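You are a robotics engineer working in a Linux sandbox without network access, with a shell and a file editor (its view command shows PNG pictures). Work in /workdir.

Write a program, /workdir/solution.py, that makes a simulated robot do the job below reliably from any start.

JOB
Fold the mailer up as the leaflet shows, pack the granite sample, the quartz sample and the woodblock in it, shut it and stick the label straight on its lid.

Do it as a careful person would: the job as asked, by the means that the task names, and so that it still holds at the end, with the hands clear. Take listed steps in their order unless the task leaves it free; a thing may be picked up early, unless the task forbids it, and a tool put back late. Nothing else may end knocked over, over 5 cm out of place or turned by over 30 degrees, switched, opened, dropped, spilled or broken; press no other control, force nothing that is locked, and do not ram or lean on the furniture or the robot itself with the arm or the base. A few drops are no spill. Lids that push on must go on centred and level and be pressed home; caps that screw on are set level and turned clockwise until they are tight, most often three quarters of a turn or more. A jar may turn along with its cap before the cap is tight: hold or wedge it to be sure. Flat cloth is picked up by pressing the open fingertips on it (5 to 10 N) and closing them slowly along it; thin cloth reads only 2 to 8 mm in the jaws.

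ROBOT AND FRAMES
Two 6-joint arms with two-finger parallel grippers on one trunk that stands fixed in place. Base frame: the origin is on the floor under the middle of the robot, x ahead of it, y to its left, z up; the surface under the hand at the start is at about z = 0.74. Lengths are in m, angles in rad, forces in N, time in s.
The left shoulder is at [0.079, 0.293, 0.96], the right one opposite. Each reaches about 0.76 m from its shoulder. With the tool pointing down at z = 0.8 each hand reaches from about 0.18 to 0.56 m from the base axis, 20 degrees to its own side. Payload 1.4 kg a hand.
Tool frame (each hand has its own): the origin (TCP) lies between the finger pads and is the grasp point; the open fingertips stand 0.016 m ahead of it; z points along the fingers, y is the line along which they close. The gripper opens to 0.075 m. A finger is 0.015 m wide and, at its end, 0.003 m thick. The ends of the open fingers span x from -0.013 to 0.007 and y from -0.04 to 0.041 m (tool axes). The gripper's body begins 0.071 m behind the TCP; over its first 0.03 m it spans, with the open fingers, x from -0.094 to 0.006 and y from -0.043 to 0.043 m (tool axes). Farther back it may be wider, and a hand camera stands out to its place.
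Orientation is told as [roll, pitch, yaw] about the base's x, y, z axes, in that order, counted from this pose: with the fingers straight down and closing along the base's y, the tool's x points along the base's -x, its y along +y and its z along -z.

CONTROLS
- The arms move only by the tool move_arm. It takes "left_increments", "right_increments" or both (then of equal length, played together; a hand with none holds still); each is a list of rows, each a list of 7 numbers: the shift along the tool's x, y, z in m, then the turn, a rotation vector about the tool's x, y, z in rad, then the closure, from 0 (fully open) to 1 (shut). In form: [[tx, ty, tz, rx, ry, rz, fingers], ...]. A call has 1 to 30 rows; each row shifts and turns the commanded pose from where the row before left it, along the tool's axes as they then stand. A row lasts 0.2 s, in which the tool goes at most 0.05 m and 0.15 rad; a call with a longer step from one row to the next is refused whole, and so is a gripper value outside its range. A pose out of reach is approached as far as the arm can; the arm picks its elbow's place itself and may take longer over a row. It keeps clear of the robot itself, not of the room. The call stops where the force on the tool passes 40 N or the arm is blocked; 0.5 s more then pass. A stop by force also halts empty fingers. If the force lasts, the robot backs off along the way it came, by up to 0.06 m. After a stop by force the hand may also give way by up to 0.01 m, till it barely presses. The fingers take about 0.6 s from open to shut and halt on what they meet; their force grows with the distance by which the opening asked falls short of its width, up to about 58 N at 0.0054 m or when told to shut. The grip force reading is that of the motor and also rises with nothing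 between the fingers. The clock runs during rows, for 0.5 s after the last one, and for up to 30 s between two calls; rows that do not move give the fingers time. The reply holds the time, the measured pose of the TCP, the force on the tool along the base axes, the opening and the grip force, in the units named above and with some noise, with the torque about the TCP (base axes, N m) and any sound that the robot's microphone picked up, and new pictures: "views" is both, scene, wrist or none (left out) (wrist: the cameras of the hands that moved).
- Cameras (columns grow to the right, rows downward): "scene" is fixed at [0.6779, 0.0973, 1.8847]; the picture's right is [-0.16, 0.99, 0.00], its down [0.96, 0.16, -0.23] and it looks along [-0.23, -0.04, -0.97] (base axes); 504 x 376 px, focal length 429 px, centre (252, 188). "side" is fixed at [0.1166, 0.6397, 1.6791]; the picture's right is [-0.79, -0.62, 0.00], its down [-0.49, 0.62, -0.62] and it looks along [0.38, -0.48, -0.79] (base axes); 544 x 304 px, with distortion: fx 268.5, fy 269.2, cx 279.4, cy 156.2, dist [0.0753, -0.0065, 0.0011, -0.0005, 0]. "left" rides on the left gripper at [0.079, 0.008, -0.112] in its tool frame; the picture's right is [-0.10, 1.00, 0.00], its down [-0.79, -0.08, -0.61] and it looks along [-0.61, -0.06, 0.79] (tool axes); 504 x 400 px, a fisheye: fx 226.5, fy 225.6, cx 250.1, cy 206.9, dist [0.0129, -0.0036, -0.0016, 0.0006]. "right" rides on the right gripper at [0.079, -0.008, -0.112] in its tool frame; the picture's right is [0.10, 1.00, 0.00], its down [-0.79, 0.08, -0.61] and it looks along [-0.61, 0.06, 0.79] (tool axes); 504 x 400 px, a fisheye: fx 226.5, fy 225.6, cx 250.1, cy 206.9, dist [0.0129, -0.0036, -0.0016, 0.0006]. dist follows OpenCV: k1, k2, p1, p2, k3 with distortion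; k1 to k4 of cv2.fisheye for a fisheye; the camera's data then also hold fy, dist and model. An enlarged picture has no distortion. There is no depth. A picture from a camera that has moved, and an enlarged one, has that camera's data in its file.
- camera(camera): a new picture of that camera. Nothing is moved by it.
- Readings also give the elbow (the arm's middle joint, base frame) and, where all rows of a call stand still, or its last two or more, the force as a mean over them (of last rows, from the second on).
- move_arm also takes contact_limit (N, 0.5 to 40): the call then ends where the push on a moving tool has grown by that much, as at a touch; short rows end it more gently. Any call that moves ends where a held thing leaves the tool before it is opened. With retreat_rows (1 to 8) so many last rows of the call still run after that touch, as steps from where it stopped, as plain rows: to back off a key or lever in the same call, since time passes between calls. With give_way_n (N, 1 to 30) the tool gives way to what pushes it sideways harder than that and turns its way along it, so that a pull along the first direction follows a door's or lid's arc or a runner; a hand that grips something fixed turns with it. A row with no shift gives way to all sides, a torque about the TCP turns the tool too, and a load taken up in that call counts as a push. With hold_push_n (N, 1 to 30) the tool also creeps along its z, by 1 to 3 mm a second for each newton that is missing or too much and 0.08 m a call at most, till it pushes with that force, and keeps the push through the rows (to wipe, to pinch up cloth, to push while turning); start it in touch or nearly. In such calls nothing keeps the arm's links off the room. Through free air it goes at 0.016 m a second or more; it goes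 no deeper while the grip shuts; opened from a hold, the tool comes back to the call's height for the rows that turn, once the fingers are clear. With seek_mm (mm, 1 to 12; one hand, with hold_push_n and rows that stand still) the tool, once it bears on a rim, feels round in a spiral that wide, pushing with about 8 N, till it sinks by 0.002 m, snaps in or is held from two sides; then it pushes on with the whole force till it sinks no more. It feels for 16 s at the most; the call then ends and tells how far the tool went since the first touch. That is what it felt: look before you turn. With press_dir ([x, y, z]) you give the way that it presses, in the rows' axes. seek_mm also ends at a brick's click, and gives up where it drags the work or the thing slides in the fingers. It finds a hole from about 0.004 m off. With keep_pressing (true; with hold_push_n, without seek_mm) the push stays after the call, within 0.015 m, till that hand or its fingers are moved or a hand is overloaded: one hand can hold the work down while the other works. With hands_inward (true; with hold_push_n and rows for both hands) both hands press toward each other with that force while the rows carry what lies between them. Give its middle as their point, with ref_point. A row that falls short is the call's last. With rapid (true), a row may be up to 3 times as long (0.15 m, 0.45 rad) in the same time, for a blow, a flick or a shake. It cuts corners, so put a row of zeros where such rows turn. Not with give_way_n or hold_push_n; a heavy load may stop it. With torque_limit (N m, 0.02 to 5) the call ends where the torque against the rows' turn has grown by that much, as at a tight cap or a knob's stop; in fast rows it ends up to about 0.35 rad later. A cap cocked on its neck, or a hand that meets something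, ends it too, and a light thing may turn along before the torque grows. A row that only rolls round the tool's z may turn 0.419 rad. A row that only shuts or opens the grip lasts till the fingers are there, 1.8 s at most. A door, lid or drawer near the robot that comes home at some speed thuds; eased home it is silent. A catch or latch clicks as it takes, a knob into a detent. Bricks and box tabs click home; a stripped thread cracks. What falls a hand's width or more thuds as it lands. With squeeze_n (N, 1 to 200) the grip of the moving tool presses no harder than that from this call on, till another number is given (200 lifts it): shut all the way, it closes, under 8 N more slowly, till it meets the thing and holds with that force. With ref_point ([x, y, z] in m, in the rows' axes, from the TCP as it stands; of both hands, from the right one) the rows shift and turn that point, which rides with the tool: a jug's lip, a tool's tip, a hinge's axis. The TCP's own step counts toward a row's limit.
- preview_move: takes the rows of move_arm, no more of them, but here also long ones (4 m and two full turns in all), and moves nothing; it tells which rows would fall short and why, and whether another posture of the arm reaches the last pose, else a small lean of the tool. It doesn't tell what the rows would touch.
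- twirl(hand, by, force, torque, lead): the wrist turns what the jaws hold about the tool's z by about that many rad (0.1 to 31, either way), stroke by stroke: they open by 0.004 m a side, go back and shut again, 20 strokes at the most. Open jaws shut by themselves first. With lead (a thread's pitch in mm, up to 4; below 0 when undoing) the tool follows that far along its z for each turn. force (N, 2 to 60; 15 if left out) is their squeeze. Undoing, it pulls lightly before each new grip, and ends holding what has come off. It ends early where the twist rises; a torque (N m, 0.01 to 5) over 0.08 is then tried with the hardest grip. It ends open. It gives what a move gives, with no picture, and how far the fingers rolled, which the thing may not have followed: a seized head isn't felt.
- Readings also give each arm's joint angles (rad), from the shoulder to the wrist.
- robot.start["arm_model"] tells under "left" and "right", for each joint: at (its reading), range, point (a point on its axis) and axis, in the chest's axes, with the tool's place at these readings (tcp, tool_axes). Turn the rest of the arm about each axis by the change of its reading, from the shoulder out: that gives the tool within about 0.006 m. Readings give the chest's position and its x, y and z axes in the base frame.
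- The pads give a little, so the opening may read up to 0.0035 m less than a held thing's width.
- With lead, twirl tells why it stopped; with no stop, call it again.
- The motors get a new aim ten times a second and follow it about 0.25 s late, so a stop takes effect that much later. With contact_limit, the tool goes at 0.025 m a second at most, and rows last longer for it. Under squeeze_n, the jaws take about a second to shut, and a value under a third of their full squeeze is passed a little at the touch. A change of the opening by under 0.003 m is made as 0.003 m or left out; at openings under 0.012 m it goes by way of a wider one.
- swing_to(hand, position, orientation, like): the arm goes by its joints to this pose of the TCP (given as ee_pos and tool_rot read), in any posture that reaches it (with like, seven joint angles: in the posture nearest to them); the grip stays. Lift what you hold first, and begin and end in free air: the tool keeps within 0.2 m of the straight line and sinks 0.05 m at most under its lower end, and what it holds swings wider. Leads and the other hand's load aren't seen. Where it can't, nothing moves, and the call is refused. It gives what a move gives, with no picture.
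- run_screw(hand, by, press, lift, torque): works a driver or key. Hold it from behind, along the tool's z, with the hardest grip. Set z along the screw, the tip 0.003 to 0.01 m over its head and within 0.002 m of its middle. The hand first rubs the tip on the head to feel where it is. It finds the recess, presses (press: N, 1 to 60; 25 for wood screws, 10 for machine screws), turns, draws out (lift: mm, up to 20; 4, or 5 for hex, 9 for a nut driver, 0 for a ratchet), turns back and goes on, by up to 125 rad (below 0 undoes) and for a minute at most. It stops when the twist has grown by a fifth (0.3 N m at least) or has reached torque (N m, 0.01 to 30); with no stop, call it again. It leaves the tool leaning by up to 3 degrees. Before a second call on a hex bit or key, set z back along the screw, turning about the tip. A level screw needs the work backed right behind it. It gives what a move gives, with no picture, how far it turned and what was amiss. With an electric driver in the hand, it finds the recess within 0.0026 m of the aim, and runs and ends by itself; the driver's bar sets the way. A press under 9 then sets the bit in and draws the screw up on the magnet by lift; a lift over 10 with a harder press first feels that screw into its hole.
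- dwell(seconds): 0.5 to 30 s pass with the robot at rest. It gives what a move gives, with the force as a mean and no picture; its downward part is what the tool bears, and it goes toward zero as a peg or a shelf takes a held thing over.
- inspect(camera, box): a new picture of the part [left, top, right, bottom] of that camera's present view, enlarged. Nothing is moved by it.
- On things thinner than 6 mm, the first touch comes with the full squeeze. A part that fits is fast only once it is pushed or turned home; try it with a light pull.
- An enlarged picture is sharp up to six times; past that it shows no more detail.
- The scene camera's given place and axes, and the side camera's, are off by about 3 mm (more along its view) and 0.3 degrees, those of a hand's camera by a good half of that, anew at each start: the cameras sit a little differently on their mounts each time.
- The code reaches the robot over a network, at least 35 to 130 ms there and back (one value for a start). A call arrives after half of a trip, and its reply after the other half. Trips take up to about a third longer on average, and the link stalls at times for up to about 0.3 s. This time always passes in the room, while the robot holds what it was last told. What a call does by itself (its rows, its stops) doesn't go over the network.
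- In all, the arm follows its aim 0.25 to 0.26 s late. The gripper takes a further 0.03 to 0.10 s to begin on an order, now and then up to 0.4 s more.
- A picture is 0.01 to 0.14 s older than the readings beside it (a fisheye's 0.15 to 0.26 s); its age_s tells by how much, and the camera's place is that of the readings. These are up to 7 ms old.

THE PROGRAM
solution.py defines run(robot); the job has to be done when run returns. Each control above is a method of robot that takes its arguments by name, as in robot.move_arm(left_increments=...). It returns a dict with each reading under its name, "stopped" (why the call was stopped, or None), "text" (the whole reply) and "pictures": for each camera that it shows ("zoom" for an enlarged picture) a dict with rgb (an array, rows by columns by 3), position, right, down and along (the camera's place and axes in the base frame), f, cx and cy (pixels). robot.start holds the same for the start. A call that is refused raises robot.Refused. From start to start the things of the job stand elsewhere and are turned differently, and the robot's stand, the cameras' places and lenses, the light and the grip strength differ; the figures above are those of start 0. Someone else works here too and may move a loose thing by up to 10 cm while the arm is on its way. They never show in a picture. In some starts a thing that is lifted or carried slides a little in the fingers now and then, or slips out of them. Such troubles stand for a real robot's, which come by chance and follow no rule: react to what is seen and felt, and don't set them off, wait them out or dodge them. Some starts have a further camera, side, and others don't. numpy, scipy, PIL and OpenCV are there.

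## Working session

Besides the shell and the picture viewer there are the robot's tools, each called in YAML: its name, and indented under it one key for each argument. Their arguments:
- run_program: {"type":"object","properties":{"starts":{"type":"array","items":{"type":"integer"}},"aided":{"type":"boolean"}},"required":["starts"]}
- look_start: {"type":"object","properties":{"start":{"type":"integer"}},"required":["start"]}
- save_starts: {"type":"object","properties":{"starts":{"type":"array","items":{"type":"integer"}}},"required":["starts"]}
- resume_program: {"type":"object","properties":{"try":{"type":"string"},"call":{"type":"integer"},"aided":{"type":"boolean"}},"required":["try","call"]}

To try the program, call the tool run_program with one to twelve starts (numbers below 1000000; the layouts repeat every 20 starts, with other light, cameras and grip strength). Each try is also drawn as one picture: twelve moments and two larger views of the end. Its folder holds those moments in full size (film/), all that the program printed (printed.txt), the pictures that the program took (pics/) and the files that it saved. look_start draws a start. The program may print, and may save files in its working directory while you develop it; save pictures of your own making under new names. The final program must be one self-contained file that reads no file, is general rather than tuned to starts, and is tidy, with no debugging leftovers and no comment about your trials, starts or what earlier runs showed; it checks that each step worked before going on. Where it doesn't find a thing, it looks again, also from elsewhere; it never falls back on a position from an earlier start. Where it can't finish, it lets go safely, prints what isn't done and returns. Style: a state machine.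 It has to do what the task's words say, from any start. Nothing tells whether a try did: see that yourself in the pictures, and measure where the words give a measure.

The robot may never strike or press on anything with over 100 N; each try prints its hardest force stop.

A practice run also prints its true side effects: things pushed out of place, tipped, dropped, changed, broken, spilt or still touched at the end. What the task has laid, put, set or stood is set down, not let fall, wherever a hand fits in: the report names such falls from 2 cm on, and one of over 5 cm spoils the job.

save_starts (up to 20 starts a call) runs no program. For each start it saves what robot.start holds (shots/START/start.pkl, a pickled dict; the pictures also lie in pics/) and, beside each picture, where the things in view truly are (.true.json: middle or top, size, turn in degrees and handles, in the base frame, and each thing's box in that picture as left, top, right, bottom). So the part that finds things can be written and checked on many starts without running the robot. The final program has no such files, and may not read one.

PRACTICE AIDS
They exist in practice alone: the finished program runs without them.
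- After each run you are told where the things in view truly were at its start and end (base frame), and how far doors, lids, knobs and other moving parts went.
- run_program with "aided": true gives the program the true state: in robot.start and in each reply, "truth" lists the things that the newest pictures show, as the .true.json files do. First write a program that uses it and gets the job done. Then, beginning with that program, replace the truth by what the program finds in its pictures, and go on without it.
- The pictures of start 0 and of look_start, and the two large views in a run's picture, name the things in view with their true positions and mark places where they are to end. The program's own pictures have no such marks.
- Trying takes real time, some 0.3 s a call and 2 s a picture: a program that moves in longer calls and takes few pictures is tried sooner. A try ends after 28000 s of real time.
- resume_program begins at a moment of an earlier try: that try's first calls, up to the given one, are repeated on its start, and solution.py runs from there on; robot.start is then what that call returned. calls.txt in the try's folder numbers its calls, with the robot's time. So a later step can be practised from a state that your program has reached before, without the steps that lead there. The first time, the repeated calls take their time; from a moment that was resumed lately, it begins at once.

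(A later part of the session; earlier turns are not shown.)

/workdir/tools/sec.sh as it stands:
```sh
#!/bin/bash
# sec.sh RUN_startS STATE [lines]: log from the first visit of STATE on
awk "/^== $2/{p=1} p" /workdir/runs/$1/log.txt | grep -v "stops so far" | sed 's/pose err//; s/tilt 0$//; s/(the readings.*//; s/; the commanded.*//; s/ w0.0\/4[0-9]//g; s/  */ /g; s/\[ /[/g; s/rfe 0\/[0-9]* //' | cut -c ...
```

```bash
cd /workdir && cat src/c_model.py src/d_track.py; cat tools/see.py tools/tr.sh tools/build.py
```

```text
MM = 0.001
TABLE = 0.74
CARD = 3.0


def mirrored(half):
    return half + [(-u, v) for u, v in half[::-1] if u]


def cut_pattern():
    """The blank's panels: parent, a point on the crease, the way out from it, and the outline (mm, lying flat).

    u runs to the mailer's right, v from its front wall to its lid. Left and right are those of a person before it."""
    ear = [(99.8, 62.5), (151, 62.5), (155, 66.5), (155, 104), (130, 118.5), (99.8, 120.5)]
    panels = {
        "floor": (None, (0, 0), (0, 0), mirrored([(103.3, -59), (103.3, 59)])),
        "front": ("floor", (0, -59), (0, -1),
                  mirrored([(0, -111), (5.5, -112.5), (9.5, -116.5), (11, -122), (99.8, -122), (99.8, -59)])),
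        "back": ("floor", (0, 59), (0, 1), mirrored([(99.8, 59), (99.8, 122)])),
        "lid": ("back", (0, 122), (0, 1), mirrored([(92, 122), (92, 236.4)])),
        "tuck": ("lid", (0, 236.4), (0, 1),
                 mirrored([(87.5, 236.4), (87.5, 272), (86, 280), (81, 287.5), (74, 292.5), (65, 294)]))}
    for side, s in (("left", -1), ("right", 1)):
        for name, parent, outline in (
                ("front ear", "front", [(u, -v) for u, v in ear]),
                ("back ear", "back", ear),
                ("outer", "floor", [(103.3, -59), (110, -60.5), (166.3, -60.5), (166.3, 60.5), (110, 60.5), (103.3, 59)]),
                ("top", side + " outer", [(166.3, -56.5), (173.2, -56.5), (173.2, 56.5), (166.3, 56.5)]),
                ("inner", side + " top", [(173.2, -56.5), (234.5, -53.5), (234.5, -42), (237.5, -41), (237.5, -21),
                                          (234.5, -20), (234.5, 20), (237.5, 21), (237.5, 41), (234.5, 42),
                                          (234.5, 53.5), (173.2, 56.5)]),
                ("wing", "lid", [(92, 125), (100, 126.5), (110, 131), (120, 139), (130, 150), (138, 161),
                                 (146.5, 174), (146.5, 211.5), (92, 230)])):
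            panels[side + " " + name] = (parent, (s * outline[0][0], 0), (s, 0), [(s * u, v) for u, v in outline])
    return panels


PANELS = cut_pattern()
NAMES = list(PANELS)
SLOTS = [[(a * u, b * v) for u, v in ((94.5, 18.5), (94.5, 43.5), (99.2, 43.5), (99.2, 18.5))]
         for a in (-1, 1) for b in (-1, 1)]


def pattern_map():
    """The flat blank as a picture of panel numbers, four pixels to the millimetre."""
    image = np.full((1800, 2000), 255, np.uint8)
    for number, outline in [(i, PANELS[n][3]) for i, n in enumerate(NAMES)] + [(255, s) for s in SLOTS]:
        cv2.fillPoly(image, [np.round((np.array(outline) + (250, 140)) * 4).astype(np.int32)], number)
    return image


PATTERN = pattern_map()


def panel_at(uv):
    """The number of the panel at these places (mm) of the flat blank, 255 beside it."""
    ij = np.clip(np.nan_to_num(np.round((uv + (250, 140)) * 4)), 0, (1999, 1799)).astype(int)
    return PATTERN[ij[..., 1], ij[..., 0]]


def rim_samples(spacing=3.0):
    """Points along every panel's outline: panel number, place (mm) and outward direction."""
    out = []
    for number, outline in [(i, PANELS[n][3]) for i, n in enumerate(NAMES)] + [(0, s) for s in SLOTS]:
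        corners = np.array(outline, float)
        for a, b in zip(corners, np.roll(corners, -1, 0)):
            length = np.linalg.norm(b - a)
            normal = np.array([b[1] - a[1], a[0] - b[0]]) / length
            if panel_at((a + b) / 2 - 0.8 * normal) != number:
                normal = -normal
            count = int(length / spacing - 0.4)
            out += [(number, *(a + (b - a) * (k + 1) / (count + 1)), *normal) for k in range(count)]
    out = np.array(out)
    return out[:, 0].astype(int), out[:, 1:3], out[:, 3:5]


RIM_PANEL, RIM_PLACE, RIM_OUT = rim_samples()
FACE_PLACE = np.array([uv for uv in itertools.product(range(-230, 231, 20), range(-114, 294, 20)) if panel_at(np.array(uv)) != 255])
FACE_PANEL = panel_at(FACE_PLACE)


def lineage(name):
    return [] if name == "floor" else lineage(PANELS[name][0]) + [name]


class Mailer:
    """Where the mailer's floor lies and how far (degrees) each panel is folded."""

    def __init__(self, p, R, angles=None):
        self.p, self.R = np.array(p, float), np.array(R, float)
        self.angles = dict.fromkeys(NAMES[1:], 0.0)
        self.angles.update(angles or {})

    @classmethod
    def lying(cls, x, y, yaw, angles=None):
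        return cls((x, y, TABLE), rot(EZ, yaw), angles)

    @property
    def yaw(self):
        return math.atan2(self.R[1, 0], self.R[0, 0])

    def folded(self, angles):
        return Mailer(self.p, self.R, {**self.angles, **angles})

    def at(self, u, v, z):
        return self.p + self.R @ np.array([u, v, z]) * MM

    def frames(self):
        """For each panel the turn and shift that take its flat middle plane (m) into the base frame."""
        frames = {"floor": (self.R, self.at(0, 0, CARD / 2))}
        for name in NAMES[1:]:
            parent, crease, out, _ = PANELS[name]
            R, p = frames[parent]
            turned = R @ rot((out[1], -out[0], 0), math.radians(self.angles[name]))
            frames[name] = (turned, p + (R - turned)[:, :2] @ crease * MM)
        return frames

    def carried(self, panels, places):
        """Where these places of the flat blank (panel numbers, mm) now are, and their panels' axes."""
        R, p = (np.array(column)[panels] for column in zip(*self.frames().values()))
        return p + np.einsum("nij,nj->ni", R[:, :, :2], places) * MM, R

    def covers(self, origin, rays):
        """Which panel each ray meets first (255 for none), and after what length."""
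        nearest, depth = np.full(len(rays), 255), np.full(len(rays), np.inf)
        for number, (R, p) in enumerate(self.frames().values()):
            o, d = (origin - p) @ R / MM, rays @ R
            length = -o[2] / np.where(np.abs(d[:, 2]) < 1e-9, 1e-9, d[:, 2])
            hit = (panel_at(o[:2] + length[:, None] * d[:, :2]) == number) & (length > 0) & (length * MM < depth)
            nearest[hit], depth[hit] = number, length[hit] * MM
        return nearest, depth

WARMTH_GAP = 0.73


class View(Picture):
    """A picture with its pixels sorted into card (tone near 1) and table (tone near 0)."""

    def __init__(self, data):
        super().__init__(data)
        smooth = cv2.GaussianBlur(self.rgb.astype(np.float32), (0, 0), 0.9)
        warmth = np.log((smooth[..., 0] + 4) / (smooth[..., 2] + 4))
        levels = np.arange(-0.7, 1.0, 0.01)
        counts = np.histogram(warmth[smooth.max(-1) > 35], np.r_[levels, 1.0])[0].astype(np.float32)
        counts = np.sqrt(cv2.GaussianBlur(counts[None], (0, 0), 4)[0] + 1)
        table = levels[15 + np.argmax(counts[15:75] * counts[88:148])]
        self.red = smooth[..., 0]
        self.tone = ((warmth - table) / WARMTH_GAP).astype(np.float32)
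        self.tone[smooth.max(-1) < 14] = 0.5

    def read(self, image, pixels, outside=0.5):
        pixels = pixels.astype(np.float32)
        return cv2.remap(image, pixels[..., 0], pixels[..., 1], cv2.INTER_LINEAR, borderValue=outside)


def outline_points(view, mailer):
    """The points of the mailer's outline in this view: panel, place, pixel, and the picture's outward direction."""
    middle, R = mailer.carried(RIM_PANEL, RIM_PLACE)
    out = np.einsum("nij,nj->ni", R[:, :, :2], RIM_OUT)
    sight = middle - view.position
    sight /= np.linalg.norm(sight, axis=1)[:, None]
    facing = np.einsum("ni,ni->n", R[:, :, 2], sight)
    points = middle - np.sign(facing)[:, None] * R[:, :, 2] * CARD / 2 * MM
    pixels = view.project(points)
    along = view.project(points + np.cross(R[:, :, 2], out) * MM) - pixels
    across = along[:, ::-1] * (1, -1) / np.maximum(np.linalg.norm(along, axis=1), 1e-9)[:, None]
    across *= np.sign(((view.project(points + out * MM) - pixels) * across).sum(1))[:, None]
    height, width = view.red.shape
    keep = (np.abs(facing) > 0.15) & (sight @ view.axes[2] > 0.3)
    keep &= ((pixels > 4) & (pixels < (width - 5, height - 5))).all(1)
    for beyond in (1.0, 3.2):
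        keep[keep] = mailer.covers(view.position, middle[keep] + out[keep] * beyond * MM - view.position)[0] == 255
    return RIM_PANEL[keep], points[keep], pixels[keep], across[keep]


def find_edges(view, pixels, across, reach):
    """How far (px) outward from each pixel the card gives way to the table or the floor; nan where it does not."""
    steps = np.arange(-reach - 4, reach + 8.0)
    line = pixels[:, None] + across[:, None] * steps[:, None]
    red, tone = view.read(view.red, line, 0), view.read(view.tone, line)
    n = len(steps) - 11
    drop = (red[:, 2:n + 4] - red[:, 4:n + 6]) / (red[:, 1:n + 3] + 10)
    before, here, after = drop[:, :-2], drop[:, 1:-1], drop[:, 2:]
    beyond = np.min([tone[:, 4 + k:4 + k + n] for k in range(1, 7)], 0)
    table = (beyond < 0.25) | ((beyond < 0.62) & (red[:, 10:10 + n] > 0.5 * red[:, 2:2 + n]))
    good = (here >= before) & (here > after) & (here > 0.07) & (tone[:, 2:2 + n] > 0.72) & table
    place = steps[4:4 + n] + 0.5 * (before - after) / np.minimum(before - 2 * here + after, -1e-6)
    best = np.argmax(np.where(good, here / (1 + np.abs(place) / reach) ** 2, 0), 1)
    rows = np.arange(len(pixels))
    return np.where(good[rows, best], place[rows, best], np.nan)


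def fit_mailer(view, guess, doubt, loose=None, reaches=(24, 16, 10, 6, 4, 3, 3)):
    """Lays the mailer's outline on the picture's.

    doubt: the covariance of the guess's shift and turn; loose: how unsure some creases are (degrees).
    Returns the mailer, what the picture tells of its pose (6 x 6) and how many points of the outline agree."""
    loose = loose or {}
    prior = np.diag(np.r_[np.zeros(6), 1 / np.radians(list(loose.values())) ** 2])
    prior[:6, :6] = np.linalg.inv(doubt)
    x, mailer, told, agreeing = np.zeros(len(prior)), guess, np.zeros_like(prior), 0
    for reach in reaches:
        panel, points, pixels, across = outline_points(view, mailer)
        miss = find_edges(view, pixels, across, reach) if len(pixels) else np.zeros(0)
        seen = np.isfinite(miss)
        if seen.sum() < 12:
            return guess, np.zeros((6, 6)), 0
        panel, points, pixels, across, miss = panel[seen], points[seen], pixels[seen], across[seen], miss[seen]
        slope = np.stack([((view.project(points + e * 1e-5) - pixels) * across).sum(1) / 1e-5 for e in np.eye(3)], 1)
        J = [*slope.T, *np.cross(points - mailer.p, slope).T]
        frames = mailer.frames()
        for name in loose:
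            (R, p), (_, crease, out, _) = frames[name], PANELS[name]
            carried = np.array([name in lineage(n) for n in NAMES])[panel]
            J.append(carried * (np.cross(points - p - R[:, :2] @ crease * MM, slope) @ R @ (out[1], -out[0], 0)))
        J, step = np.array(J).T, np.zeros(len(x))
        for scale in np.geomspace(reach, max(reach / 6, 0.7), 5):
            weight = 1 / (1 + ((miss - J @ step) / scale) ** 2) ** 2
            told = J.T @ (J * weight[:, None]) / (2 * scale) ** 2
            step = np.linalg.solve(told + prior, J.T @ (weight * miss) / (2 * scale) ** 2 - prior @ x)
        x += step
        turn = from_rotvec(x[3:6])
        mailer = Mailer(guess.p + x[:3], turn @ guess.R,
                        {**guess.angles, **{n: guess.angles[n] + math.degrees(a) for n, a in zip(loose, x[6:])}})
        agreeing = int((np.abs(miss - J @ step) < 1.2).sum())
    if loose:
        told = told[:6, :6] - told[:6, 6:] @ np.linalg.solve((told + prior)[6:, 6:], told[6:, :6])
    return mailer, told, agreeing


def gainsaying(view, mailer):
    """How many points just inside the mailer's outline fall on bare table."""
    points = mailer.carried(RIM_PANEL, RIM_PLACE - 4 * RIM_OUT)[0]
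    return int((view.read(view.tone, view.project(points)) < 0.15).sum())


def search_near(view, guess, far=0.12, turn=0.6):
    """The mailer, folded as guessed, moved to where it covers the most card and the least table."""
    evidence = cv2.GaussianBlur((view.tone > 0.7).astype(np.float32) - (view.tone < 0.25), (0, 0), 2)
    for count, share in ((21, 1), (9, 0.12)):
        points, steps = guess.carried(FACE_PANEL, FACE_PLACE)[0] - guess.p, np.linspace(-share, share, count)
        places = guess.p + far * np.array(list(itertools.product(steps, steps, [0])))
        scores = [view.read(evidence, view.project(places[:, None] + points @ rot(EZ, a).T), 0).sum(1) for a in turn * steps]
        k, i = np.unravel_index(np.argmax(scores), np.shape(scores))
        guess = Mailer(places[i], rot(EZ, turn * steps[k]) @ guess.R, guess.angles)
    return guess


def table_map(view, image, low, high, cell, z=TABLE, outside=0.5):
    """The picture laid out on a level plane: rows run along x, columns along y."""
    x, y = np.meshgrid(np.arange(low[0], high[0], cell), np.arange(low[1], high[1], cell), indexing="ij")
    return view.read(image, view.project(np.stack([x, y, np.full_like(x, z)], -1)), outside)


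def search_blank(view):
    """The flat blank anywhere on the table, or None."""
    cell, low, half = 0.005, np.array([-0.1, -0.6]), 0.32
    tone = table_map(view, view.tone, low, (1.0, 0.85), cell)
    evidence = (tone > 0.7).astype(np.float32) - (tone < 0.3)
    offsets = np.stack(np.meshgrid(*[np.arange(-half, half + 1e-6, cell)] * 2, indexing="ij"), -1) / MM
    best = (-np.inf,)
    for yaw in np.radians(np.arange(0, 360, 4)):
        inside = (panel_at(offsets @ rot(EZ, yaw)[:2, :2]) != 255).astype(np.float32)
        score = cv2.matchTemplate(evidence, 2 * inside - cv2.dilate(inside, np.ones((9, 9))), cv2.TM_CCORR)
        _, top, _, (j, i) = cv2.minMaxLoc(score)
        best = max(best, (top / inside.sum(), *(low + half + np.array([i, j]) * cell), yaw))
    mailer, _, agreeing = fit_mailer(view, Mailer.lying(*best[1:]), lying_doubt(0.01, 0.06), reaches=(6, 4, 3, 3))
    return Mailer.lying(*mailer.p[:2], mailer.yaw) if best[0] > 0.6 and agreeing > 120 else None


def lying_doubt(shift, turn):
    return np.diag([shift, shift, 1e-5, 1e-5, 1e-5, turn]) ** 2


def near_edge(view):
    """The x of the table's edge before the robot."""
    cell, first = 0.001, 0.12
    tone = np.clip(table_map(view, view.tone, (first, -0.45), (0.42, 0.5), cell), -0.1, 0.45)
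    step = np.percentile(tone[:-8] - tone[8:], 55, axis=1)
    weight = np.maximum(step - 0.6 * step.max(), 0) * (np.abs(np.arange(len(step)) - step.argmax()) < 10)
    return first + cell * (4 + weight @ np.arange(len(step)) / weight.sum())
"""see.py cols scale RUN:n,n,.. [RUN:n..] -> view/a.png (pictures by call number)"""
exec(open('/workdir/tools/common.py').read())
cols,scale=int(sys.argv[1]),float(sys.argv[2]);ims=[]
for a in sys.argv[3:]:
    run,ns=a.split(':');tr=trace(run)
    for n in ns.split(','):
        over=n.endswith('o');r=tr[int(n.rstrip('o'))]
        im=overlay(placed(r),Mailer(*r['mailer']),1,allrim=True) if over else Image.open(r['file']).convert('RGB')
        if r['cams'][0] in SIDE: im=im.rotate(180)
        im=im.resize((int(im.width*scale),int(im.height*scale)),Image.BICUBIC);ImageDraw.Draw(im).text((3,3),'%s #%s %s'%(run,n,r['opts'].get('camera')),fill=(255,255,0));ims.append(im)
W,H=max(i.width for i in ims),max(i.height for i in ims)
M=Image.new('RGB',(W*min(cols,len(ims)),H*-(-len(ims)//cols)))
for k,im in enumerate(ims): M.paste(im,(k%cols*W,k//cols*H))
M.save('/workdir/view/a.png')
#!/bin/bash
# tr.sh RUN [before] [max]: lines before the first TROUBLEs
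for d in /workdir/runs/$1*; do echo "-- $(basename $d)"; grep -v "^slid\|^hold" $d/log.txt | grep -m ${3:-1} -B ${2:-3} TROUBLE | sed 's/pose err//; s/tilt 0$//; s/(the readings.*//; s/; the commanded.*//; s/ l \[[^|]*w0.0[^|]*|/|/' | cut -c1-220; done
"""build.py [stop=STATE] [cheat=0] [state pkl files...] -> solution.py (dev build)"""
import sys,glob,base64,os
opt=dict(a.split('=',1) for a in sys.argv[1:] if '=' in a)
src=''.join(open(f).read() for f in sorted(glob.glob('/workdir/src/[a-y]_*.py')))
saved=[base64.b64encode(open(a,'rb').read()).decode() for a in sys.argv[1:] if '=' not in a]
src+='\n\nSTART=%r\nSTOP=%r\nCHEAT=%s\nRETRY=%s\nSAVED=%r\n'%(opt.get('start'),opt.get('stop','-'),opt.get('cheat','0'),opt.get('retry','1'),saved)+open('/workdir/dev.py').read()
if os.path.exists('/workdir/over.py'): src+='\n'+open('/workdir/over.py').read()
open('/workdir/solution.py','w').write(src)
```

```bash
cd /workdir && tools/sec.sh 060_start40 first_side 30 260; echo; tools/sec.sh 060_start51 first_side 24 260; echo;  tools/sec.sh 060_start43 second_side 24 260
```

```text
== first_side #243 t436
 look #245 left n=177 back 91/90 lo 43/? rbe 84/88 ro 42/38 [-1.9 1.1 -0.8] 0.4 
stood #247 t442 l [98 -12 116] d[-2 -1 -1] F[-1 1 1] w69.9/0 r [-102 16 42] d[1 -2 0] F[0 2 -11] w2.1/58 | lo=87 lt=14 li=4 rfe=79 rbe=88 ro=38 rt=24 ri=1 | [-1.9 1.1 -0.8] 0.4 
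rolled #250 t450 l [98 -12 22] d[-6 1 -3] F[1 -1 2] w22.8/6 r [-102 16 42] d[0 -2 0] F[1 2 -11] w2.1/58 | lfe=89 lbe=90 lo=89 lt=87 li=78 rfe=79 rbe=89 ro=35 rt=24 ri=1 | [-2.9 2.1 -2.8] -0.6 tilt 1
 TEXT #251 stopped in row 3 (left hand): the held thing left the tool
pinched #254 t456 l [99 -12 11] d[-3 2 8] F[0 3 -22] w8.7/37 r [-102 16 42] d[2 -2 0] F[0 1 -11] w1.8/58 | lfe=90 lbe=90 lo=90 lt=72 li=109 rfe=79 rbe=89 ro=35 rt=24 ri=1 | [-3.9 1.1 -0.8] -0.6 
 TEXT #255 stopped in row 2 (left hand): the force on the tool passed its limit at 40 N 
TROUBLE a move was stopped on its way
failed #257 t458 l [96 -17 8] d[0 0 0] F[0 0 0] w12.0/1 | lfe=90 lbe=90 lo=90 lt=70 li=108 rfe=79 rbe=90 ro=35 rt=24 ri=1 | [-3.8 -2.9 -3.8] -1.6 tilt 2
== back_wall #273 t484
TROUBLE the mailer is not to be made out
failed #276 t492 r [104 85 111] d[-1 -3 -2] F[-1 2 0] w34.5/0 | fron=80 back=50 rfe=78 rbe=80 ro=31 rt=18 ri=-1 rw=1 | [311. 187. -64.8] -18.6 tilt 50
== back_wall #290 t508
TROUBLE the mailer is not to be made out
failed #293 t514 r [104 85 111] d[0 -1 -2] F[-1 1 0] w33.0/0 | rfe=79 rbe=80 ro=40 rt=23 rw=1 | [443.5 206.7 -51.8] -2.6 tilt 45
== back_wall #307 t530
TROUBLE the mailer is not to be made out
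failed #310 t535 r [104 85 111] d[-2 0 -1] F[-1 1 0] w33.6/0 | rfe=79 rbe=80 ro=39 rt=23 rw=1 | [443.5 206.7 -51.8] -2.6 tilt 45

== first_side #301 t509
 look #303 left n=92 back 94/91 lo 34/? rbe 84/88 ro 42/38 [-1.6 4.9 0.1] 0.3 
stood #305 t515 l [85 -12 113] d[-2 -2 2] F[0 1 0] w70.0/0 r [-103 13 42] d[2 -3 -2] F[1 1 -10] w2.0/50 | lo=82 lt=35 li=4 rfe=80 rbe=88 ro=38 rt=24 ri=1 | [-1.6 4.9 0.1] 0.3 
rolled #308 t523 l [98 -12 22] d[-4 1 -1] F[2 -1 2] w22.7/5 r [-103 13 42] d[2 -3 -3] F[1 2 -10] w2.0/50 | lfe=89 lbe=90 lo=89 lt=88 li=77 rfe=80 rbe=89 ro=38 rt=24 ri=1 | [-0.6 4.8 -1.9] 0.3 tilt 1
pinched #310 t526 l [99 -12 11] d[-2 1 9] F[0 3 -23] w8.7/32 r [-103 13 42] d[2 -2 -2] F[0 -1 -9] w2.0/50 | lfe=90 lbe=90 lo=90 lt=71 li=109 rfe=80 rbe=89 ro=38 rt=24 ri=1 | [-1.6 5.9 0.1] 0.3 
 TEXT #311 heard: click, click
 TEXT #311 stopped in row 2 (left hand): the force on the tool passed its limit at 40 N 
TROUBLE a move was stopped on its way
failed #313 t528 l [99 -17 7] d[0 0 0] F[0 0 -1] w11.8/0 | lfe=90 lbe=90 lo=90 lt=88 li=91 rfe=81 rbe=90 ro=38 rt=24 ri=1 | [-1.7 1.9 -2.9] -0.7 tilt 2
 look #321 None n=156 lfe 82/90 lbe 84/90 lo 77/90 li 0/91 [12.4 2.6 0.2] -1.3 
== back_wall #321 t538
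TROUBLE the mailer is not to be made out
failed #324 t546 r [104 85 111] d[3 2 0] F[-1 2 0] w35.0/0 | fron=88 back=90 rfe=82 rbe=86 ro=35 rt=24 ri=1 | [50.4 0.4 0.2] -11.3 
 look #334 None n=154 lfe 82/90 lbe 84/90 lo 77/90 li 0/91 [13.4 2.9 0.3] -0.6 
== back_wall #334 t563
TROUBLE the mailer is not to be made out
failed #337 t569 r [104 85 111] d[2 1 -2] F[-1 3 0] w35.0/0 | fron=88 back=90 rfe=82 rbe=86 ro=34 rt=24 ri=1 rw=-1 | [48.9 -3.5 0.3] -12.6 
 look #347 None n=58 lfe 82/90 lbe 84/90 lo 77/90 li 0/91 [12.3 3.6 0.4] -0.8 
== back_wall #347 t580
TROUBLE the mailer is not to be made out
failed #350 t587 r [104 85 111] d[-2 0 0] F[-1 1 0] w33.6/0 | fron=88 back=89 lid=-1 rfe=82 rbe=86 ro=34 rt=24 ri=1 rw=-2 | [12.8 -0. -11.6] -2.8 tilt 12
 look #356 None n=177 lfe 82/90 lbe 84/90 lo 77/90 li 0/91 [11.5 -1.1 0.4] 0.4 

== second_side #225 t394
 look #228 right n=196 back 91/? lfe 82/90 lbe 84/90 ro 38/? [0.8 3.4 -0.5] -0.3 
stood #230 t400 r [89 -12 115] d[-2 0 1] F[-1 0 0] w69.8/0 l [-95 -10 70] d[1 -1 0] F[-1 1 -15] | lfe=90 lbe=90 lo=90 lt=85 li=94 ro=85 rt=29 ri=3 | [0.8 3.4 -1.5] -0.3 
rolled #233 t407 r [98 -12 22] d[-4 1 1] F[1 -1 1] w22.6/6 l [-95 -10 70] d[-1 -2 -1] F[1 2 -14] | lfe=90 lbe=90 lo=90 lt=86 li=93 rfe=89 rbe=90 ro=89 rt=88 ri=78 | [0.8 3.4 -3.5] -0.3 tilt 1
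pinched #235 t410 r [99 -12 11] d[-1 1 8] F[0 2 -20] w8.6/36 l [-95 -10 70] d[0 -1 -1] F[0 1 -13] | lfe=90 lbe=90 lo=90 lt=87 li=92 rfe=90 rbe=90 ro=90 rt=76 ri=104 | [0.8 3.4 -0.5] 0.7 
 TEXT #236 heard: click, click
 TEXT #236 stopped in row 2 (right hand): the force on the tool passed its limit at 40 N 
TROUBLE a move was stopped on its way
failed #238 t413 r [100 -15 8] d[0 0 0] F[0 0 0] w11.7/0 | lfe=90 lbe=90 lo=90 lt=88 li=92 rfe=90 rbe=90 ro=90 rt=84 ri=95 | [0.8 2.4 -0.5] 0.7 
 look #246 None n=177 lfe 82/90 lbe 84/90 li 95/92 [-1.3 4.1 -0.4] -0.3 
== second_side #246 t422
 look #248 right n=325 back 89/89 rfe 82/90 rbe 84/90 ro 94/90 rt 0/84 ri 0/95 [-3.8 3.4 -0.1] -0.0 
stood #250 t430 r [108 -12 117] d[-7 0 3] F[1 0 -1] w69.8/0 | fron=89 back=89 rfe=90 rbe=90 ro=90 rt=84 ri=95 | [-3.8 3.4 -0.1] -0.0 
rolled #253 t439 r [98 -12 22] d[1 1 0] F[-1 0 0] w21.8/0 | fron=89 back=89 li=92 rfe=90 rbe=90 ro=90 rt=84 ri=95 | [-3.8 3.4 -0.1] -0.0 
pinched #255 t442 r [99 -12 11] d[3 -5 -2] F[0 0 -14] w9.4/10 | fron=89 back=89 li=92 rfe=90 rbe=90 ro=90 rt=85 ri=95 | [-2.8 4.4 -0.1] -0.0 
seated #259 t448 r [97 -13 69] d[-1 -1 2] F[1 1 -17] | fron=89 back=89 rfe=90 rbe=90 ro=90 rt=88 ri=91 | [0.2 2.3 -0.1] -0.0 
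TROUBLE the right side's tabs do not click home
failed #260 t448 r [97 -13 69] d[-1 -1 2] F[1 1 -17] | fron=89 back=89 rfe=90 rbe=90 ro=90 rt=88 ri=91 | [0.2 2.3 -0.1] -0.0 
 look #266 None n=271 lfe 82/90 lbe 84/90 li 95/92 [-1.1 4.2 0.2] 0.5 
== second_side #266 t455
 look #268 right n=324 back 89/89 rfe 82/90 rbe 84/90 ro 90/90 rt 0/90 ri 0/89 [-4.2 3.6 -0.4] 0.5 
stood #270 t462 r [108 -12 117] d[-6 2 2] F[-1 0 0] w69.8/0 | fron=89 back=89 rfe=90 rbe=90 ro=90 rt=90 ri=89 | [-4.2 3.6 -0.4] 0.5 
rolled #273 t471 r [98 -12 22] d[1 1 1] F[0 1 0] w21.8/0 | fron=89 back=89 li=92 rfe=90 rbe=90 ro=90 rt=90 ri=89 | [-4.2 3.6 -0.4] 0.5 
pinched #275 t474 r [99 -12 11] d[3 -6 -3] F[0 1 -16] w9.4/9 | fron=89 back=89 li=92 rfe=90 rbe=90 ro=90 rt=91 ri=90 | [-2.2 3.6 -0.4] 0.5 
```

```bash
cd /workdir && tools/sec.sh 060_start42 first_side 60 230; echo; tools/sec.sh 060_start49 first_side 56 230
```

```text
== first_side #272 t479
 look #274 left n=105 back 91/91 lo 35/? rbe 84/89 [-0.1 3. -0.4] -0.3 
stood #276 t486 l [85 -12 113] d[-4 -1 0] F[-1 0 0] w69.4/0 r [-100 14 41] d[-3 0 -1] F[1 2 -11] w2.0/57 | lo=85 lt=34 li=3 rfe=82 rbe=89 ro=40 rt=23 ri=1 | [-0.1 3. -0.4] -0.3 
rolled #279 t493 l [98 -12 22] d[-4 0 -1] F[1 -1 2] w22.1/6 r [-100 14 41] d[-3 0 -1] F[2 3 -11] w2.0/57 | lfe=89 lbe=90 lo=89 lt=87 li=78 rfe=82 rbe=90 ro=40 rt=23 ri=1 | [-0.1 3. -2.4] -0.3 tilt 1
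 TEXT #280 stopped in row 2 (left hand): the held thing left the tool
pinched #283 t499 l [99 -12 11] d[-1 -1 -4] F[1 -1 -10] w9.2/8 r [-100 14 41] d[-2 1 0] F[0 0 -12] w2.0/57 | lfe=90 lbe=90 lo=90 lt=75 li=105 rfe=82 rbe=89 ro=40 rt=23 ri=1 | [-1.2 2. -0.4] -0.3 
 TEXT #287 heard: click, click
seated #288 t506 l [94 -12 69] d[0 -1 2] F[0 1 -19] r [-100 14 41] d[-2 1 0] F[0 -3 -9] w2.0/57 | lfe=90 lbe=90 lo=90 lt=90 li=90 rfe=82 rbe=89 ro=40 rt=23 ri=1 | [-1.2 2. -0.4] -0.3 
released #291 t510 l [94 -12 69] d[-1 -2 1] F[0 2 -16] | fron=87 lfe=90 lbe=90 lo=90 lt=90 li=90 rfe=82 ri=1 | [-1.2 2. -0.4] -0.3 
== second_side #293 t512
 look #296 right n=107 back 90/? lfe 82/90 lbe 84/90 lt 85/90 li 95/90 ro 36/? [-0.6 2. -0.9] -0.2 
stood #298 t518 r [87 -12 114] d[-2 -1 0] F[-1 1 0] w69.7/0 l [-94 -11 70] d[1 -2 1] F[0 2 -15] | lfe=90 lbe=90 lo=90 lt=90 li=90 ro=86 rt=33 ri=3 | [-0.6 2. -0.9] -0.2 
 TEXT #300 stopped in row 15 (right hand): the held thing left the tool
rolled #303 t529 r [98 -12 22] d[-2 1 -3] F[0 0 1] w22.1/6 l [-94 -11 70] d[1 -1 2] F[0 0 -14] | lfe=90 lbe=90 lo=90 lt=91 li=88 rfe=89 rbe=90 ro=89 rt=84 ri=82 | [-0.6 2. -2.9] -0.2 tilt 1
 TEXT #304 stopped in row 2 (right hand): the held thing left the tool
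 TEXT #306 heard: click, click
pinched #307 t535 r [99 -12 11] d[0 1 -1] F[1 0 -13] w9.2/9 l [-94 -11 70] d[1 -2 -1] F[0 1 -15] | lfe=90 lbe=90 lo=90 lt=94 li=86 rfe=90 rbe=90 ro=90 rt=81 ri=99 | [1.3 0.9 -0.9] -0.2 
seated #312 t542 r [95 -13 69] d[0 0 4] F[0 1 -19] l [-94 -11 70] d[1 -2 -1] F[0 0 -14] | lfe=90 lbe=90 lo=90 lt=94 li=86 rfe=90 rbe=90 ro=90 rt=94 ri=87 | [1.3 0.9 -0.9] -0.2 
== pack #314 t545
 stock #319 [('0.341,-0.262', '-1,-1,-0'), ('0.613,0.325', '1,1,-1'), ('0.541,0.473', '1,-1,4')] -1,-1,-0 [2.3 0.8 -0.9] -0.2 
gripped #323 t564 r [306 -79 11] d[-1 -3 -1] F[0 0 -1] w39.1/51 | fron=89 back=90 rfe=90 rbe=90 ro=90 rt=93 ri=87 | [2.3 0.8 -0.9] -0.2 
 look #326 right n=174 rfe 82/90 rbe 84/90 rt 85/93 ri 95/87 [0.8 2.4 0.3] 0.3 
set down #329 t575 r [52 1 11] d[1 1 4] F[-1 1 -4] w39.1/51 | fron=89 back=90 li=86 rfe=90 rbe=90 ro=90 rt=93 ri=87 | [0.8 2.4 0.3] 0.3 
stowed #331 t578 r [190 -40 130] d[1 -1 0] F[1 0 0] w47.6/0 | fron=89 back=90 rfe=90 rbe=90 ro=90 rt=93 ri=87 | [0.8 2.4 0.3] 0.3 
== pack #332 t579
 stock #336 [('0.541,0.473', '1,-1,4'), ('0.613,0.325', '1,1,-1')] -2,-1,-0 [0.8 2.4 0.3] 0.3 
gripped #340 t596 l [414 164 11] d[-2 -1 -4] F[0 0 0] w39.4/54 | back=90 lfe=90 lbe=90 lo=90 lt=93 li=86 | [0.8 2.4 0.3] 0.3 
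 look #343 left n=164 lfe 82/90 lbe 84/90 lt 85/93 li 95/86 [0.3 1.1 0.5] -0.6 
set down #346 t607 l [50 4 9] d[2 0 3] F[-1 1 -6] w39.4/55 | fron=89 back=90 lfe=90 lbe=90 lo=90 lt=93 li=86 ri=87 | [0.3 1.1 0.5] -0.6 
stowed #348 t611 l [190 -40 130] d[1 0 0] F[1 -1 -1] w46.9/0 | fron=89 back=90 lfe=90 lbe=90 lo=90 lt=93 li=86 | [0.3 1.1 0.5] -0.6 
== pack #349 t612
 stock #353 [('0.613,0.325', '1,1,-0')] -2,-1,-0 [0.3 1.1 0.5] -0.6 
 drag 0.613,0.325 -> 0.553,0.325
slid l [269 160 20] d[-1 1 1] F[0 -2 -6]
== pack #359 t634
 stock #363 [('0.556,0.324', '1,1,-1')] -2,-1,-0 [0.3 1.1 0.5] -0.6 
gripped #367 t651 l [268 163 9] d[-2 -2 -3] F[0 1 0] w39.4/54 | back=90 lfe=90 lbe=90 lo=90 lt=93 li=86 | [0.3 1.1 0.5] -0.6 
 look #370 left n=171 lfe 82/90 lt 85/93 li 95/86 rfe 82/90 rt 85/93 ri 95/87 [0.5 0.5 1.2] -0.3 
set down #373 t663 l [-2 3 10] d[1 0 2] F[-1 1 -8] w39.4/55 | fron=89 back=90 lfe=90 lbe=90 lo=90 li=86 rfe=90 rbe=90 ro=90 ri=87 | [0.5 0.5 1.2] -0.3 
stowed #375 t667 l [190 -40 130] d[1 0 2] F[1 0 -1] w46.9/0 | fron=89 back=90 lfe=90 lbe=90 lo=90 lt=93 li=86 | [0.5 0.5 1.2] -0.3 
== pack #376 t668
covered 3.98 #380 t677 r [150 -50 130] d[0 0 -1] F[1 -2 0] | lfe=90 lo=90 lt=93 rfe=90 rbe=90 ro=90 rt=93 ri=87 | [0.5 0.5 1.2] -0.3 
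== wings #381 t678
 look #383 right n=260 lfe 82/90 lt 85/93 rfe 82/90 rbe 84/90 rt 85/93 ri 95/87 [-3.5 2. 1.4] 0.1 
hold r [-102 -23 68] d[1 1 2] F[2 1 -18]
wing #388 t691 l [124 29 120] d[-1 6 4] F[-1 -2 0] r [-102 -23 68] d[2 1 2] F[1 1 -18] | lbe=90 lo=90 lt=93 lw=22 rfe=90 rbe=90 ro=90 rt=95 ri=86 | [-3.4 3. 1.4] -0.9 
wing #390 t694 l [89 19 120] d[4 7 3] F[-2 -2 1] r [-102 -23 68] d[1 1 1] F[2 1 -17] | lbe=90 lo=90 lt=93 lw=88 rfe=90 rbe=90 ro=90 rt=95 ri=86 | [-3.3 4. 1.4] -0.9 
wing #392 t697 l [54 49 120] d[1 0 1] F[0 1 -2] r [-102 -23 68] d[2 0 1] F[1 2 -18] | lid=-5 lbe=90 lt=93 lw=162 rfe=90 rbe=90 ro=90 rt=95 ri=86 | [-3.3 4. 1.4] -0.9 
wing bent #395 t709 l [140 -10 130] d[0 -2 1] F[0 -1 0] r [-102 -23 68] d[2 1 2] F[1 1 -19] | fron=90 lo=90 lt=93 lw=97 rfe=90 rbe=90 ro=90 rt=95 ri=86 | [-3.3 4. 1.4] -0.9 
TROUBLE the mailer is not to be made out
failed #400 t713 r [102 -23 120] d[2 -5 -5] F[0 0 2] | lfe=90 lo=90 lt=93 lw=96 rfe=90 rbe=90 ro=90 rt=93 ri=86 | [-26.2 8.2 -23.6] -0.9 tilt 14
 look #406 None n=116 lfe 82/90 lbe 84/90 lt 85/93 li 95/86 lw 90/96 [-0.5 7.9 1.5] -1.7 
== wings #406 t720
 look #408 right n=237 rfe 82/90 rbe 84/90 rt 85/93 ri 95/86 [-2. 1.1 1.7] -1.0 
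hold r [-103 -23 68] d[4 0 2] F[1 2 -19]
wing #413 t735 l [124 29 120] d[-4 -8 1] F[0 0 1] r [-103 -23 68] d[5 1 3] F[0 1 -19] | lbe=90 lo=90 lt=93 lw=96 rfe=90 rbe=90 ro=90 rt=94 ri=86 | [-2. 1.1 1.7] -1.0 
wing #415 t737 l [89 19 120] d[-4 0 5] F[0 0 0] r [-103 -23 68] d[5 0 2] F[1 2 -18] | lo=90 lt=93 li=86 lw=100 rfe=90 rbe=90 ro=90 rt=94 ri=86 | [-2. 1.1 1.7] -1.0 
wing #417 t740 l [54 49 120] d[-2 2 4] F[-1 2 1] r [-103 -23 68] d[4 1 3] F[1 0 -19] | lid=-4 lt=93 lw=166 rfe=90 rbe=90 ro=90 rt=94 ri=86 | [-2. 1.1 1.7] -1.0 
wing bent #420 t752 l [140 -10 130] d[1 -2 -1] F[0 0 0] r [-103 -23 68] d[5 1 2] F[0 1 -18] | fron=90 lo=90 lt=93 lw=100 rfe=90 rbe=90 ro=90 rt=94 ri=86 | [-2.1 0.1 1.7] -1.0 
 look #424 left n=251 lfe 82/90 lt 85/93 li 95/86 lw 90/100 rfe 82/90 rt 85/94 ri 95/86 [2.6 2.8 1.4] -0.4 

== first_side #239 t411
 look #241 left n=188 back 94/90 lo 34/? rbe 84/88 ro 43/39 [-2.4 4.6 0.7] 0.5 
stood #243 t416 l [86 -12 114] d[-4 0 1] F[0 0 0] w69.7/0 r [-103 13 42] d[-1 -1 0] F[1 1 -10] w2.0/54 | lo=83 lt=35 li=4 rfe=82 rbe=88 ro=39 rt=22 | [-2.5 3.6 -0.3] 0.5 
 TEXT #245 stopped in row 15 (left hand): the held thing left the tool
rolled #248 t427 l [98 -12 22] d[-4 0 -2] F[2 -1 2] w21.4/1 r [-103 13 42] d[0 -2 0] F[1 1 -11] w2.0/55 | lfe=89 lbe=90 lo=89 lt=84 li=83 rfe=82 rbe=89 ro=39 rt=22 | [-1.4 4.6 -1.3] 0.5 tilt 1
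 TEXT #249 heard: click, click
pinched #250 t430 l [99 -12 11] d[-1 0 2] F[1 0 -15] w9.2/10 r [-103 13 42] d[0 -2 0] F[0 0 -10] w2.0/55 | lfe=90 lbe=90 lo=90 lt=82 li=98 rfe=82 rbe=89 ro=39 rt=22 | [-2.4 4.6 0.7] 0.5 
seated #255 t437 l [94 -13 69] d[1 -2 1] F[-1 2 -19] w0.0/37 r [-103 13 42] d[0 -2 0] F[0 -1 -8] w2.0/55 | lfe=90 lbe=90 lo=90 lt=90 li=89 rfe=82 rbe=89 ro=39 rt=22 | [-2.4 4.6 0.7] 0.5 
released #258 t440 l [94 -13 69] d[0 -1 1] F[-2 1 -16] w0.0/38 | fron=87 lfe=90 lbe=90 lo=90 lt=90 li=89 rfe=82 | [-2.4 4.6 0.7] 0.5 
== second_side #260 t441
 look #263 right n=162 back 90/? lfe 82/90 lbe 84/90 lt 85/90 li 95/89 ro 38/? [2.5 4.3 0.2] -0.4 
stood #265 t447 r [88 -12 114] d[-4 -1 1] F[-1 0 0] w69.7/0 l [-98 -14 69] d[0 -2 1] F[0 2 -15] w0.0/37 | lfe=90 lbe=90 lo=90 lt=90 li=89 ro=83 rt=35 ri=3 | [2.5 4.3 0.2] -0.4 
 TEXT #267 stopped in row 15 (right hand): the held thing left the tool
rolled #270 t457 r [98 -12 22] d[-5 2 -1] F[1 1 1] w21.8/6 l [-98 -14 69] d[2 0 1] F[1 1 -18] w0.0/37 | lfe=90 lbe=90 lo=90 lt=92 li=88 rfe=89 rbe=90 ro=89 rt=86 ri=80 | [2.4 3.3 -1.8] -0.4 tilt 1
 TEXT #271 stopped in row 3 (right hand): the held thing left the tool
pinched #274 t463 r [99 -12 11] d[-4 3 9] F[-1 2 -19] w9.2/18 l [-98 -14 69] d[0 -1 -1] F[-1 -1 -11] w0.0/38 | lfe=90 lbe=90 lo=90 lt=91 li=88 rfe=90 rbe=90 ro=90 rt=79 ri=101 | [4.4 3.2 0.2] -0.4 
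 TEXT #275 heard: click, click
seated #279 t470 r [92 -11 69] d[0 -4 3] F[0 2 -18] l [-98 -14 69] d[0 -2 -2] F[-1 -2 -9] w0.0/38 | lfe=90 lbe=90 lo=90 lt=94 li=86 rfe=90 rbe=90 ro=90 rt=92 ri=88 | [3.4 3.3 0.2] 0.6 
== pack #281 t473
 stock #286 [('0.454,-0.281', '-1,1,-1'), ('0.461,0.429', '1,2,1'), ('0.337,0.442', '-1,4,-2')] -0,1,0 [5.4 2.2 0.2] -0.4 
gripped #290 t490 l [379 80 13] d[-2 -3 -3] F[0 0 0] w39.4/52 | fron=89 back=90 lfe=90 lbe=90 lo=90 lt=93 li=86 | [5.4 2.2 0.2] -0.4 
 look #293 left n=173 lfe 82/90 lbe 84/90 lt 85/93 li 95/86 [-1.1 1.4 1. ] -0.7 
set down #296 t500 l [49 1 12] d[3 0 2] F[0 0 -4] w39.4/53 | fron=89 back=90 lfe=90 lbe=90 lo=90 lt=93 li=86 ri=88 | [-1.1 1.4 1. ] -0.7 
stowed #298 t503 l [190 -40 130] d[-1 0 1] F[-1 -1 -1] w46.9/0 | fron=89 back=90 lfe=90 lbe=90 lo=90 lt=93 li=86 | [-1.1 1.4 1. ] -0.7 
== pack #299 t504
 stock #303 [('0.455,-0.281', '-0,1,-0'), ('0.337,0.443', '-1,5,-2')] -0,1,0 [-1.1 1.4 1. ] -0.7 
gripped #307 t521 l [385 -44 8] d[-3 -2 -1] F[0 0 -1] w39.4/53 | fron=89 back=90 lfe=90 lbe=90 lo=90 lt=93 li=86 | [-1.1 1.4 1. ] -0.7 
 look #310 left n=176 lfe 82/90 lt 85/93 li 95/86 rt 85/91 ri 95/88 [-0.5 1.4 1.4] -0.4 
set down #313 t532 l [-3 5 11] d[4 0 0] F[-1 1 -4] w39.4/53 | fron=89 back=90 lfe=90 lbe=90 lo=90 li=86 rfe=90 rbe=90 ro=90 ri=88 | [-0.5 1.4 1.4] -0.4 
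stowed #315 t536 l [190 -40 130] d[0 0 2] F[0 -1 1] w46.9/0 | fron=89 back=90 lfe=90 lbe=90 lo=90 lt=93 li=86 | [-0.5 1.4 1.4] -0.4 
== pack #316 t537
 stock #320 [('0.454,-0.281', '-1,1,-1')] -0,1,0 [-0.5 1.4 1.4] -0.4 
 drag 0.454,-0.281 -> 0.424,-0.281
slid r [339 28 19] d[-3 -25 -2] F[1 2 -6]
== pack #328 t558
 stock #332 [('0.416,-0.281', '-1,0,-0')] -0,1,0 [-0.5 1.4 1.4] -0.4 
gripped #336 t573 r [341 7 10] d[-1 -4 -3] F[0 0 0] w39.1/51 | fron=89 back=90 rfe=90 rbe=90 ro=90 rt=91 ri=88 | [-0.5 1.4 1.4] -0.4 
 look #339 right n=171 rfe 82/90 rbe 84/90 rt 85/91 ri 95/88 [-0.2 2.4 0.9] -0.1 
set down #342 t583 r [51 2 11] d[-1 1 4] F[0 1 -6] w39.1/51 | fron=89 back=90 li=86 rfe=90 rbe=90 ro=90 rt=91 ri=88 | [-0.2 2.4 0.9] -0.1 
stowed #344 t587 r [190 -40 130] d[-2 1 1] F[2 -2 1] w46.6/0 | fron=89 back=90 rfe=90 rbe=90 ro=90 rt=91 ri=88 | [-0.2 2.4 0.9] -0.1 
== pack #345 t588
covered 4.30 #349 t596 r [150 -50 130] d[-2 0 -1] F[1 -2 -1] | fron=89 back=90 rfe=90 rbe=90 ro=90 rt=91 ri=88 | [-0.2 2.4 0.9] -0.1 
== wings #350 t597
 look #352 right n=257 rfe 82/90 rbe 84/90 rt 85/91 ri 95/88 [-4.5 3.7 1.2] -0.3 
hold r [-103 -21 68] d[4 -4 3] F[1 2 -20]
wing #357 t610 l [124 29 120] d[-3 4 1] F[0 -2 0] r [-103 -21 68] d[4 -4 3] F[0 1 -18] | lbe=90 lo=90 lt=93 lw=19 rfe=90 rbe=90 ro=90 rt=94 ri=86 | [-3.3 7.6 1.2] -2.3 
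wing #359 t613 l [89 19 120] d[5 14 8] F[-3 -1 -1] r [-103 -21 68] d[5 -4 3] F[0 1 -19] | lid=13 lbe=90 lt=93 lw=19 rfe=90 rbe=90 ro=90 rt=94 ri=86 | [-1. 13.5 1.2] -5.3 
wing #361 t615 l [54 49 120] d[26 42 48] F[-10 1 -7] r [-103 -21 68] d[-2 -4 2] F[5 3 -23] | fron=89 lid=12 lt=93 lw=7 rfe=90 rbe=90 ro=90 rt=94 ri=86 | [-5.4 4.7 -7.8] -1.3 tilt 5
wing bent #364 t628 l [140 -10 130] d[0 -2 -3] F[-1 -1 0] r [-103 -21 68] d[2 -3 2] F[2 1 -19] | fron=89 lo=90 lt=93 lw=5 rfe=90 rbe=90 ro=90 rt=94 ri=86 li=87 | [-6.4 5.8 1.2] -2.3 
TROUBLE the mailer is not to be made out
failed #369 t631 r [103 -21 120] d[2 -5 -5] F[1 0 2] | lfe=90 lo=90 lt=93 li=87 lw=5 rbe=90 ro=90 rt=93 ri=86 | [-27.2 8.8 -23.8] -2.3 tilt 14
 look #375 None n=117 lfe 82/90 lbe 84/90 lt 85/93 li 95/87 lw 90/5 [-4.4 2.2 0.9] -0.2 
== wings #375 t638
 look #377 right n=191 lid 0/8 lt 85/93 rbe 84/90 rt 85/93 ri 95/86 [-4.7 3.6 1.1] -0.2 
hold r [-103 -23 68] d[3 -2 2] F[0 0 -18]
wing #382 t652 l [124 29 120] d[-2 3 4] F[-1 -2 -1] r [-103 -23 68] d[3 -2 2] F[1 1 -19] | lbe=90 lo=90 lt=93 lw=17 rfe=90 rbe=90 ro=90 rt=94 ri=86 | [-4.7 3.6 1.1] -0.2 
```

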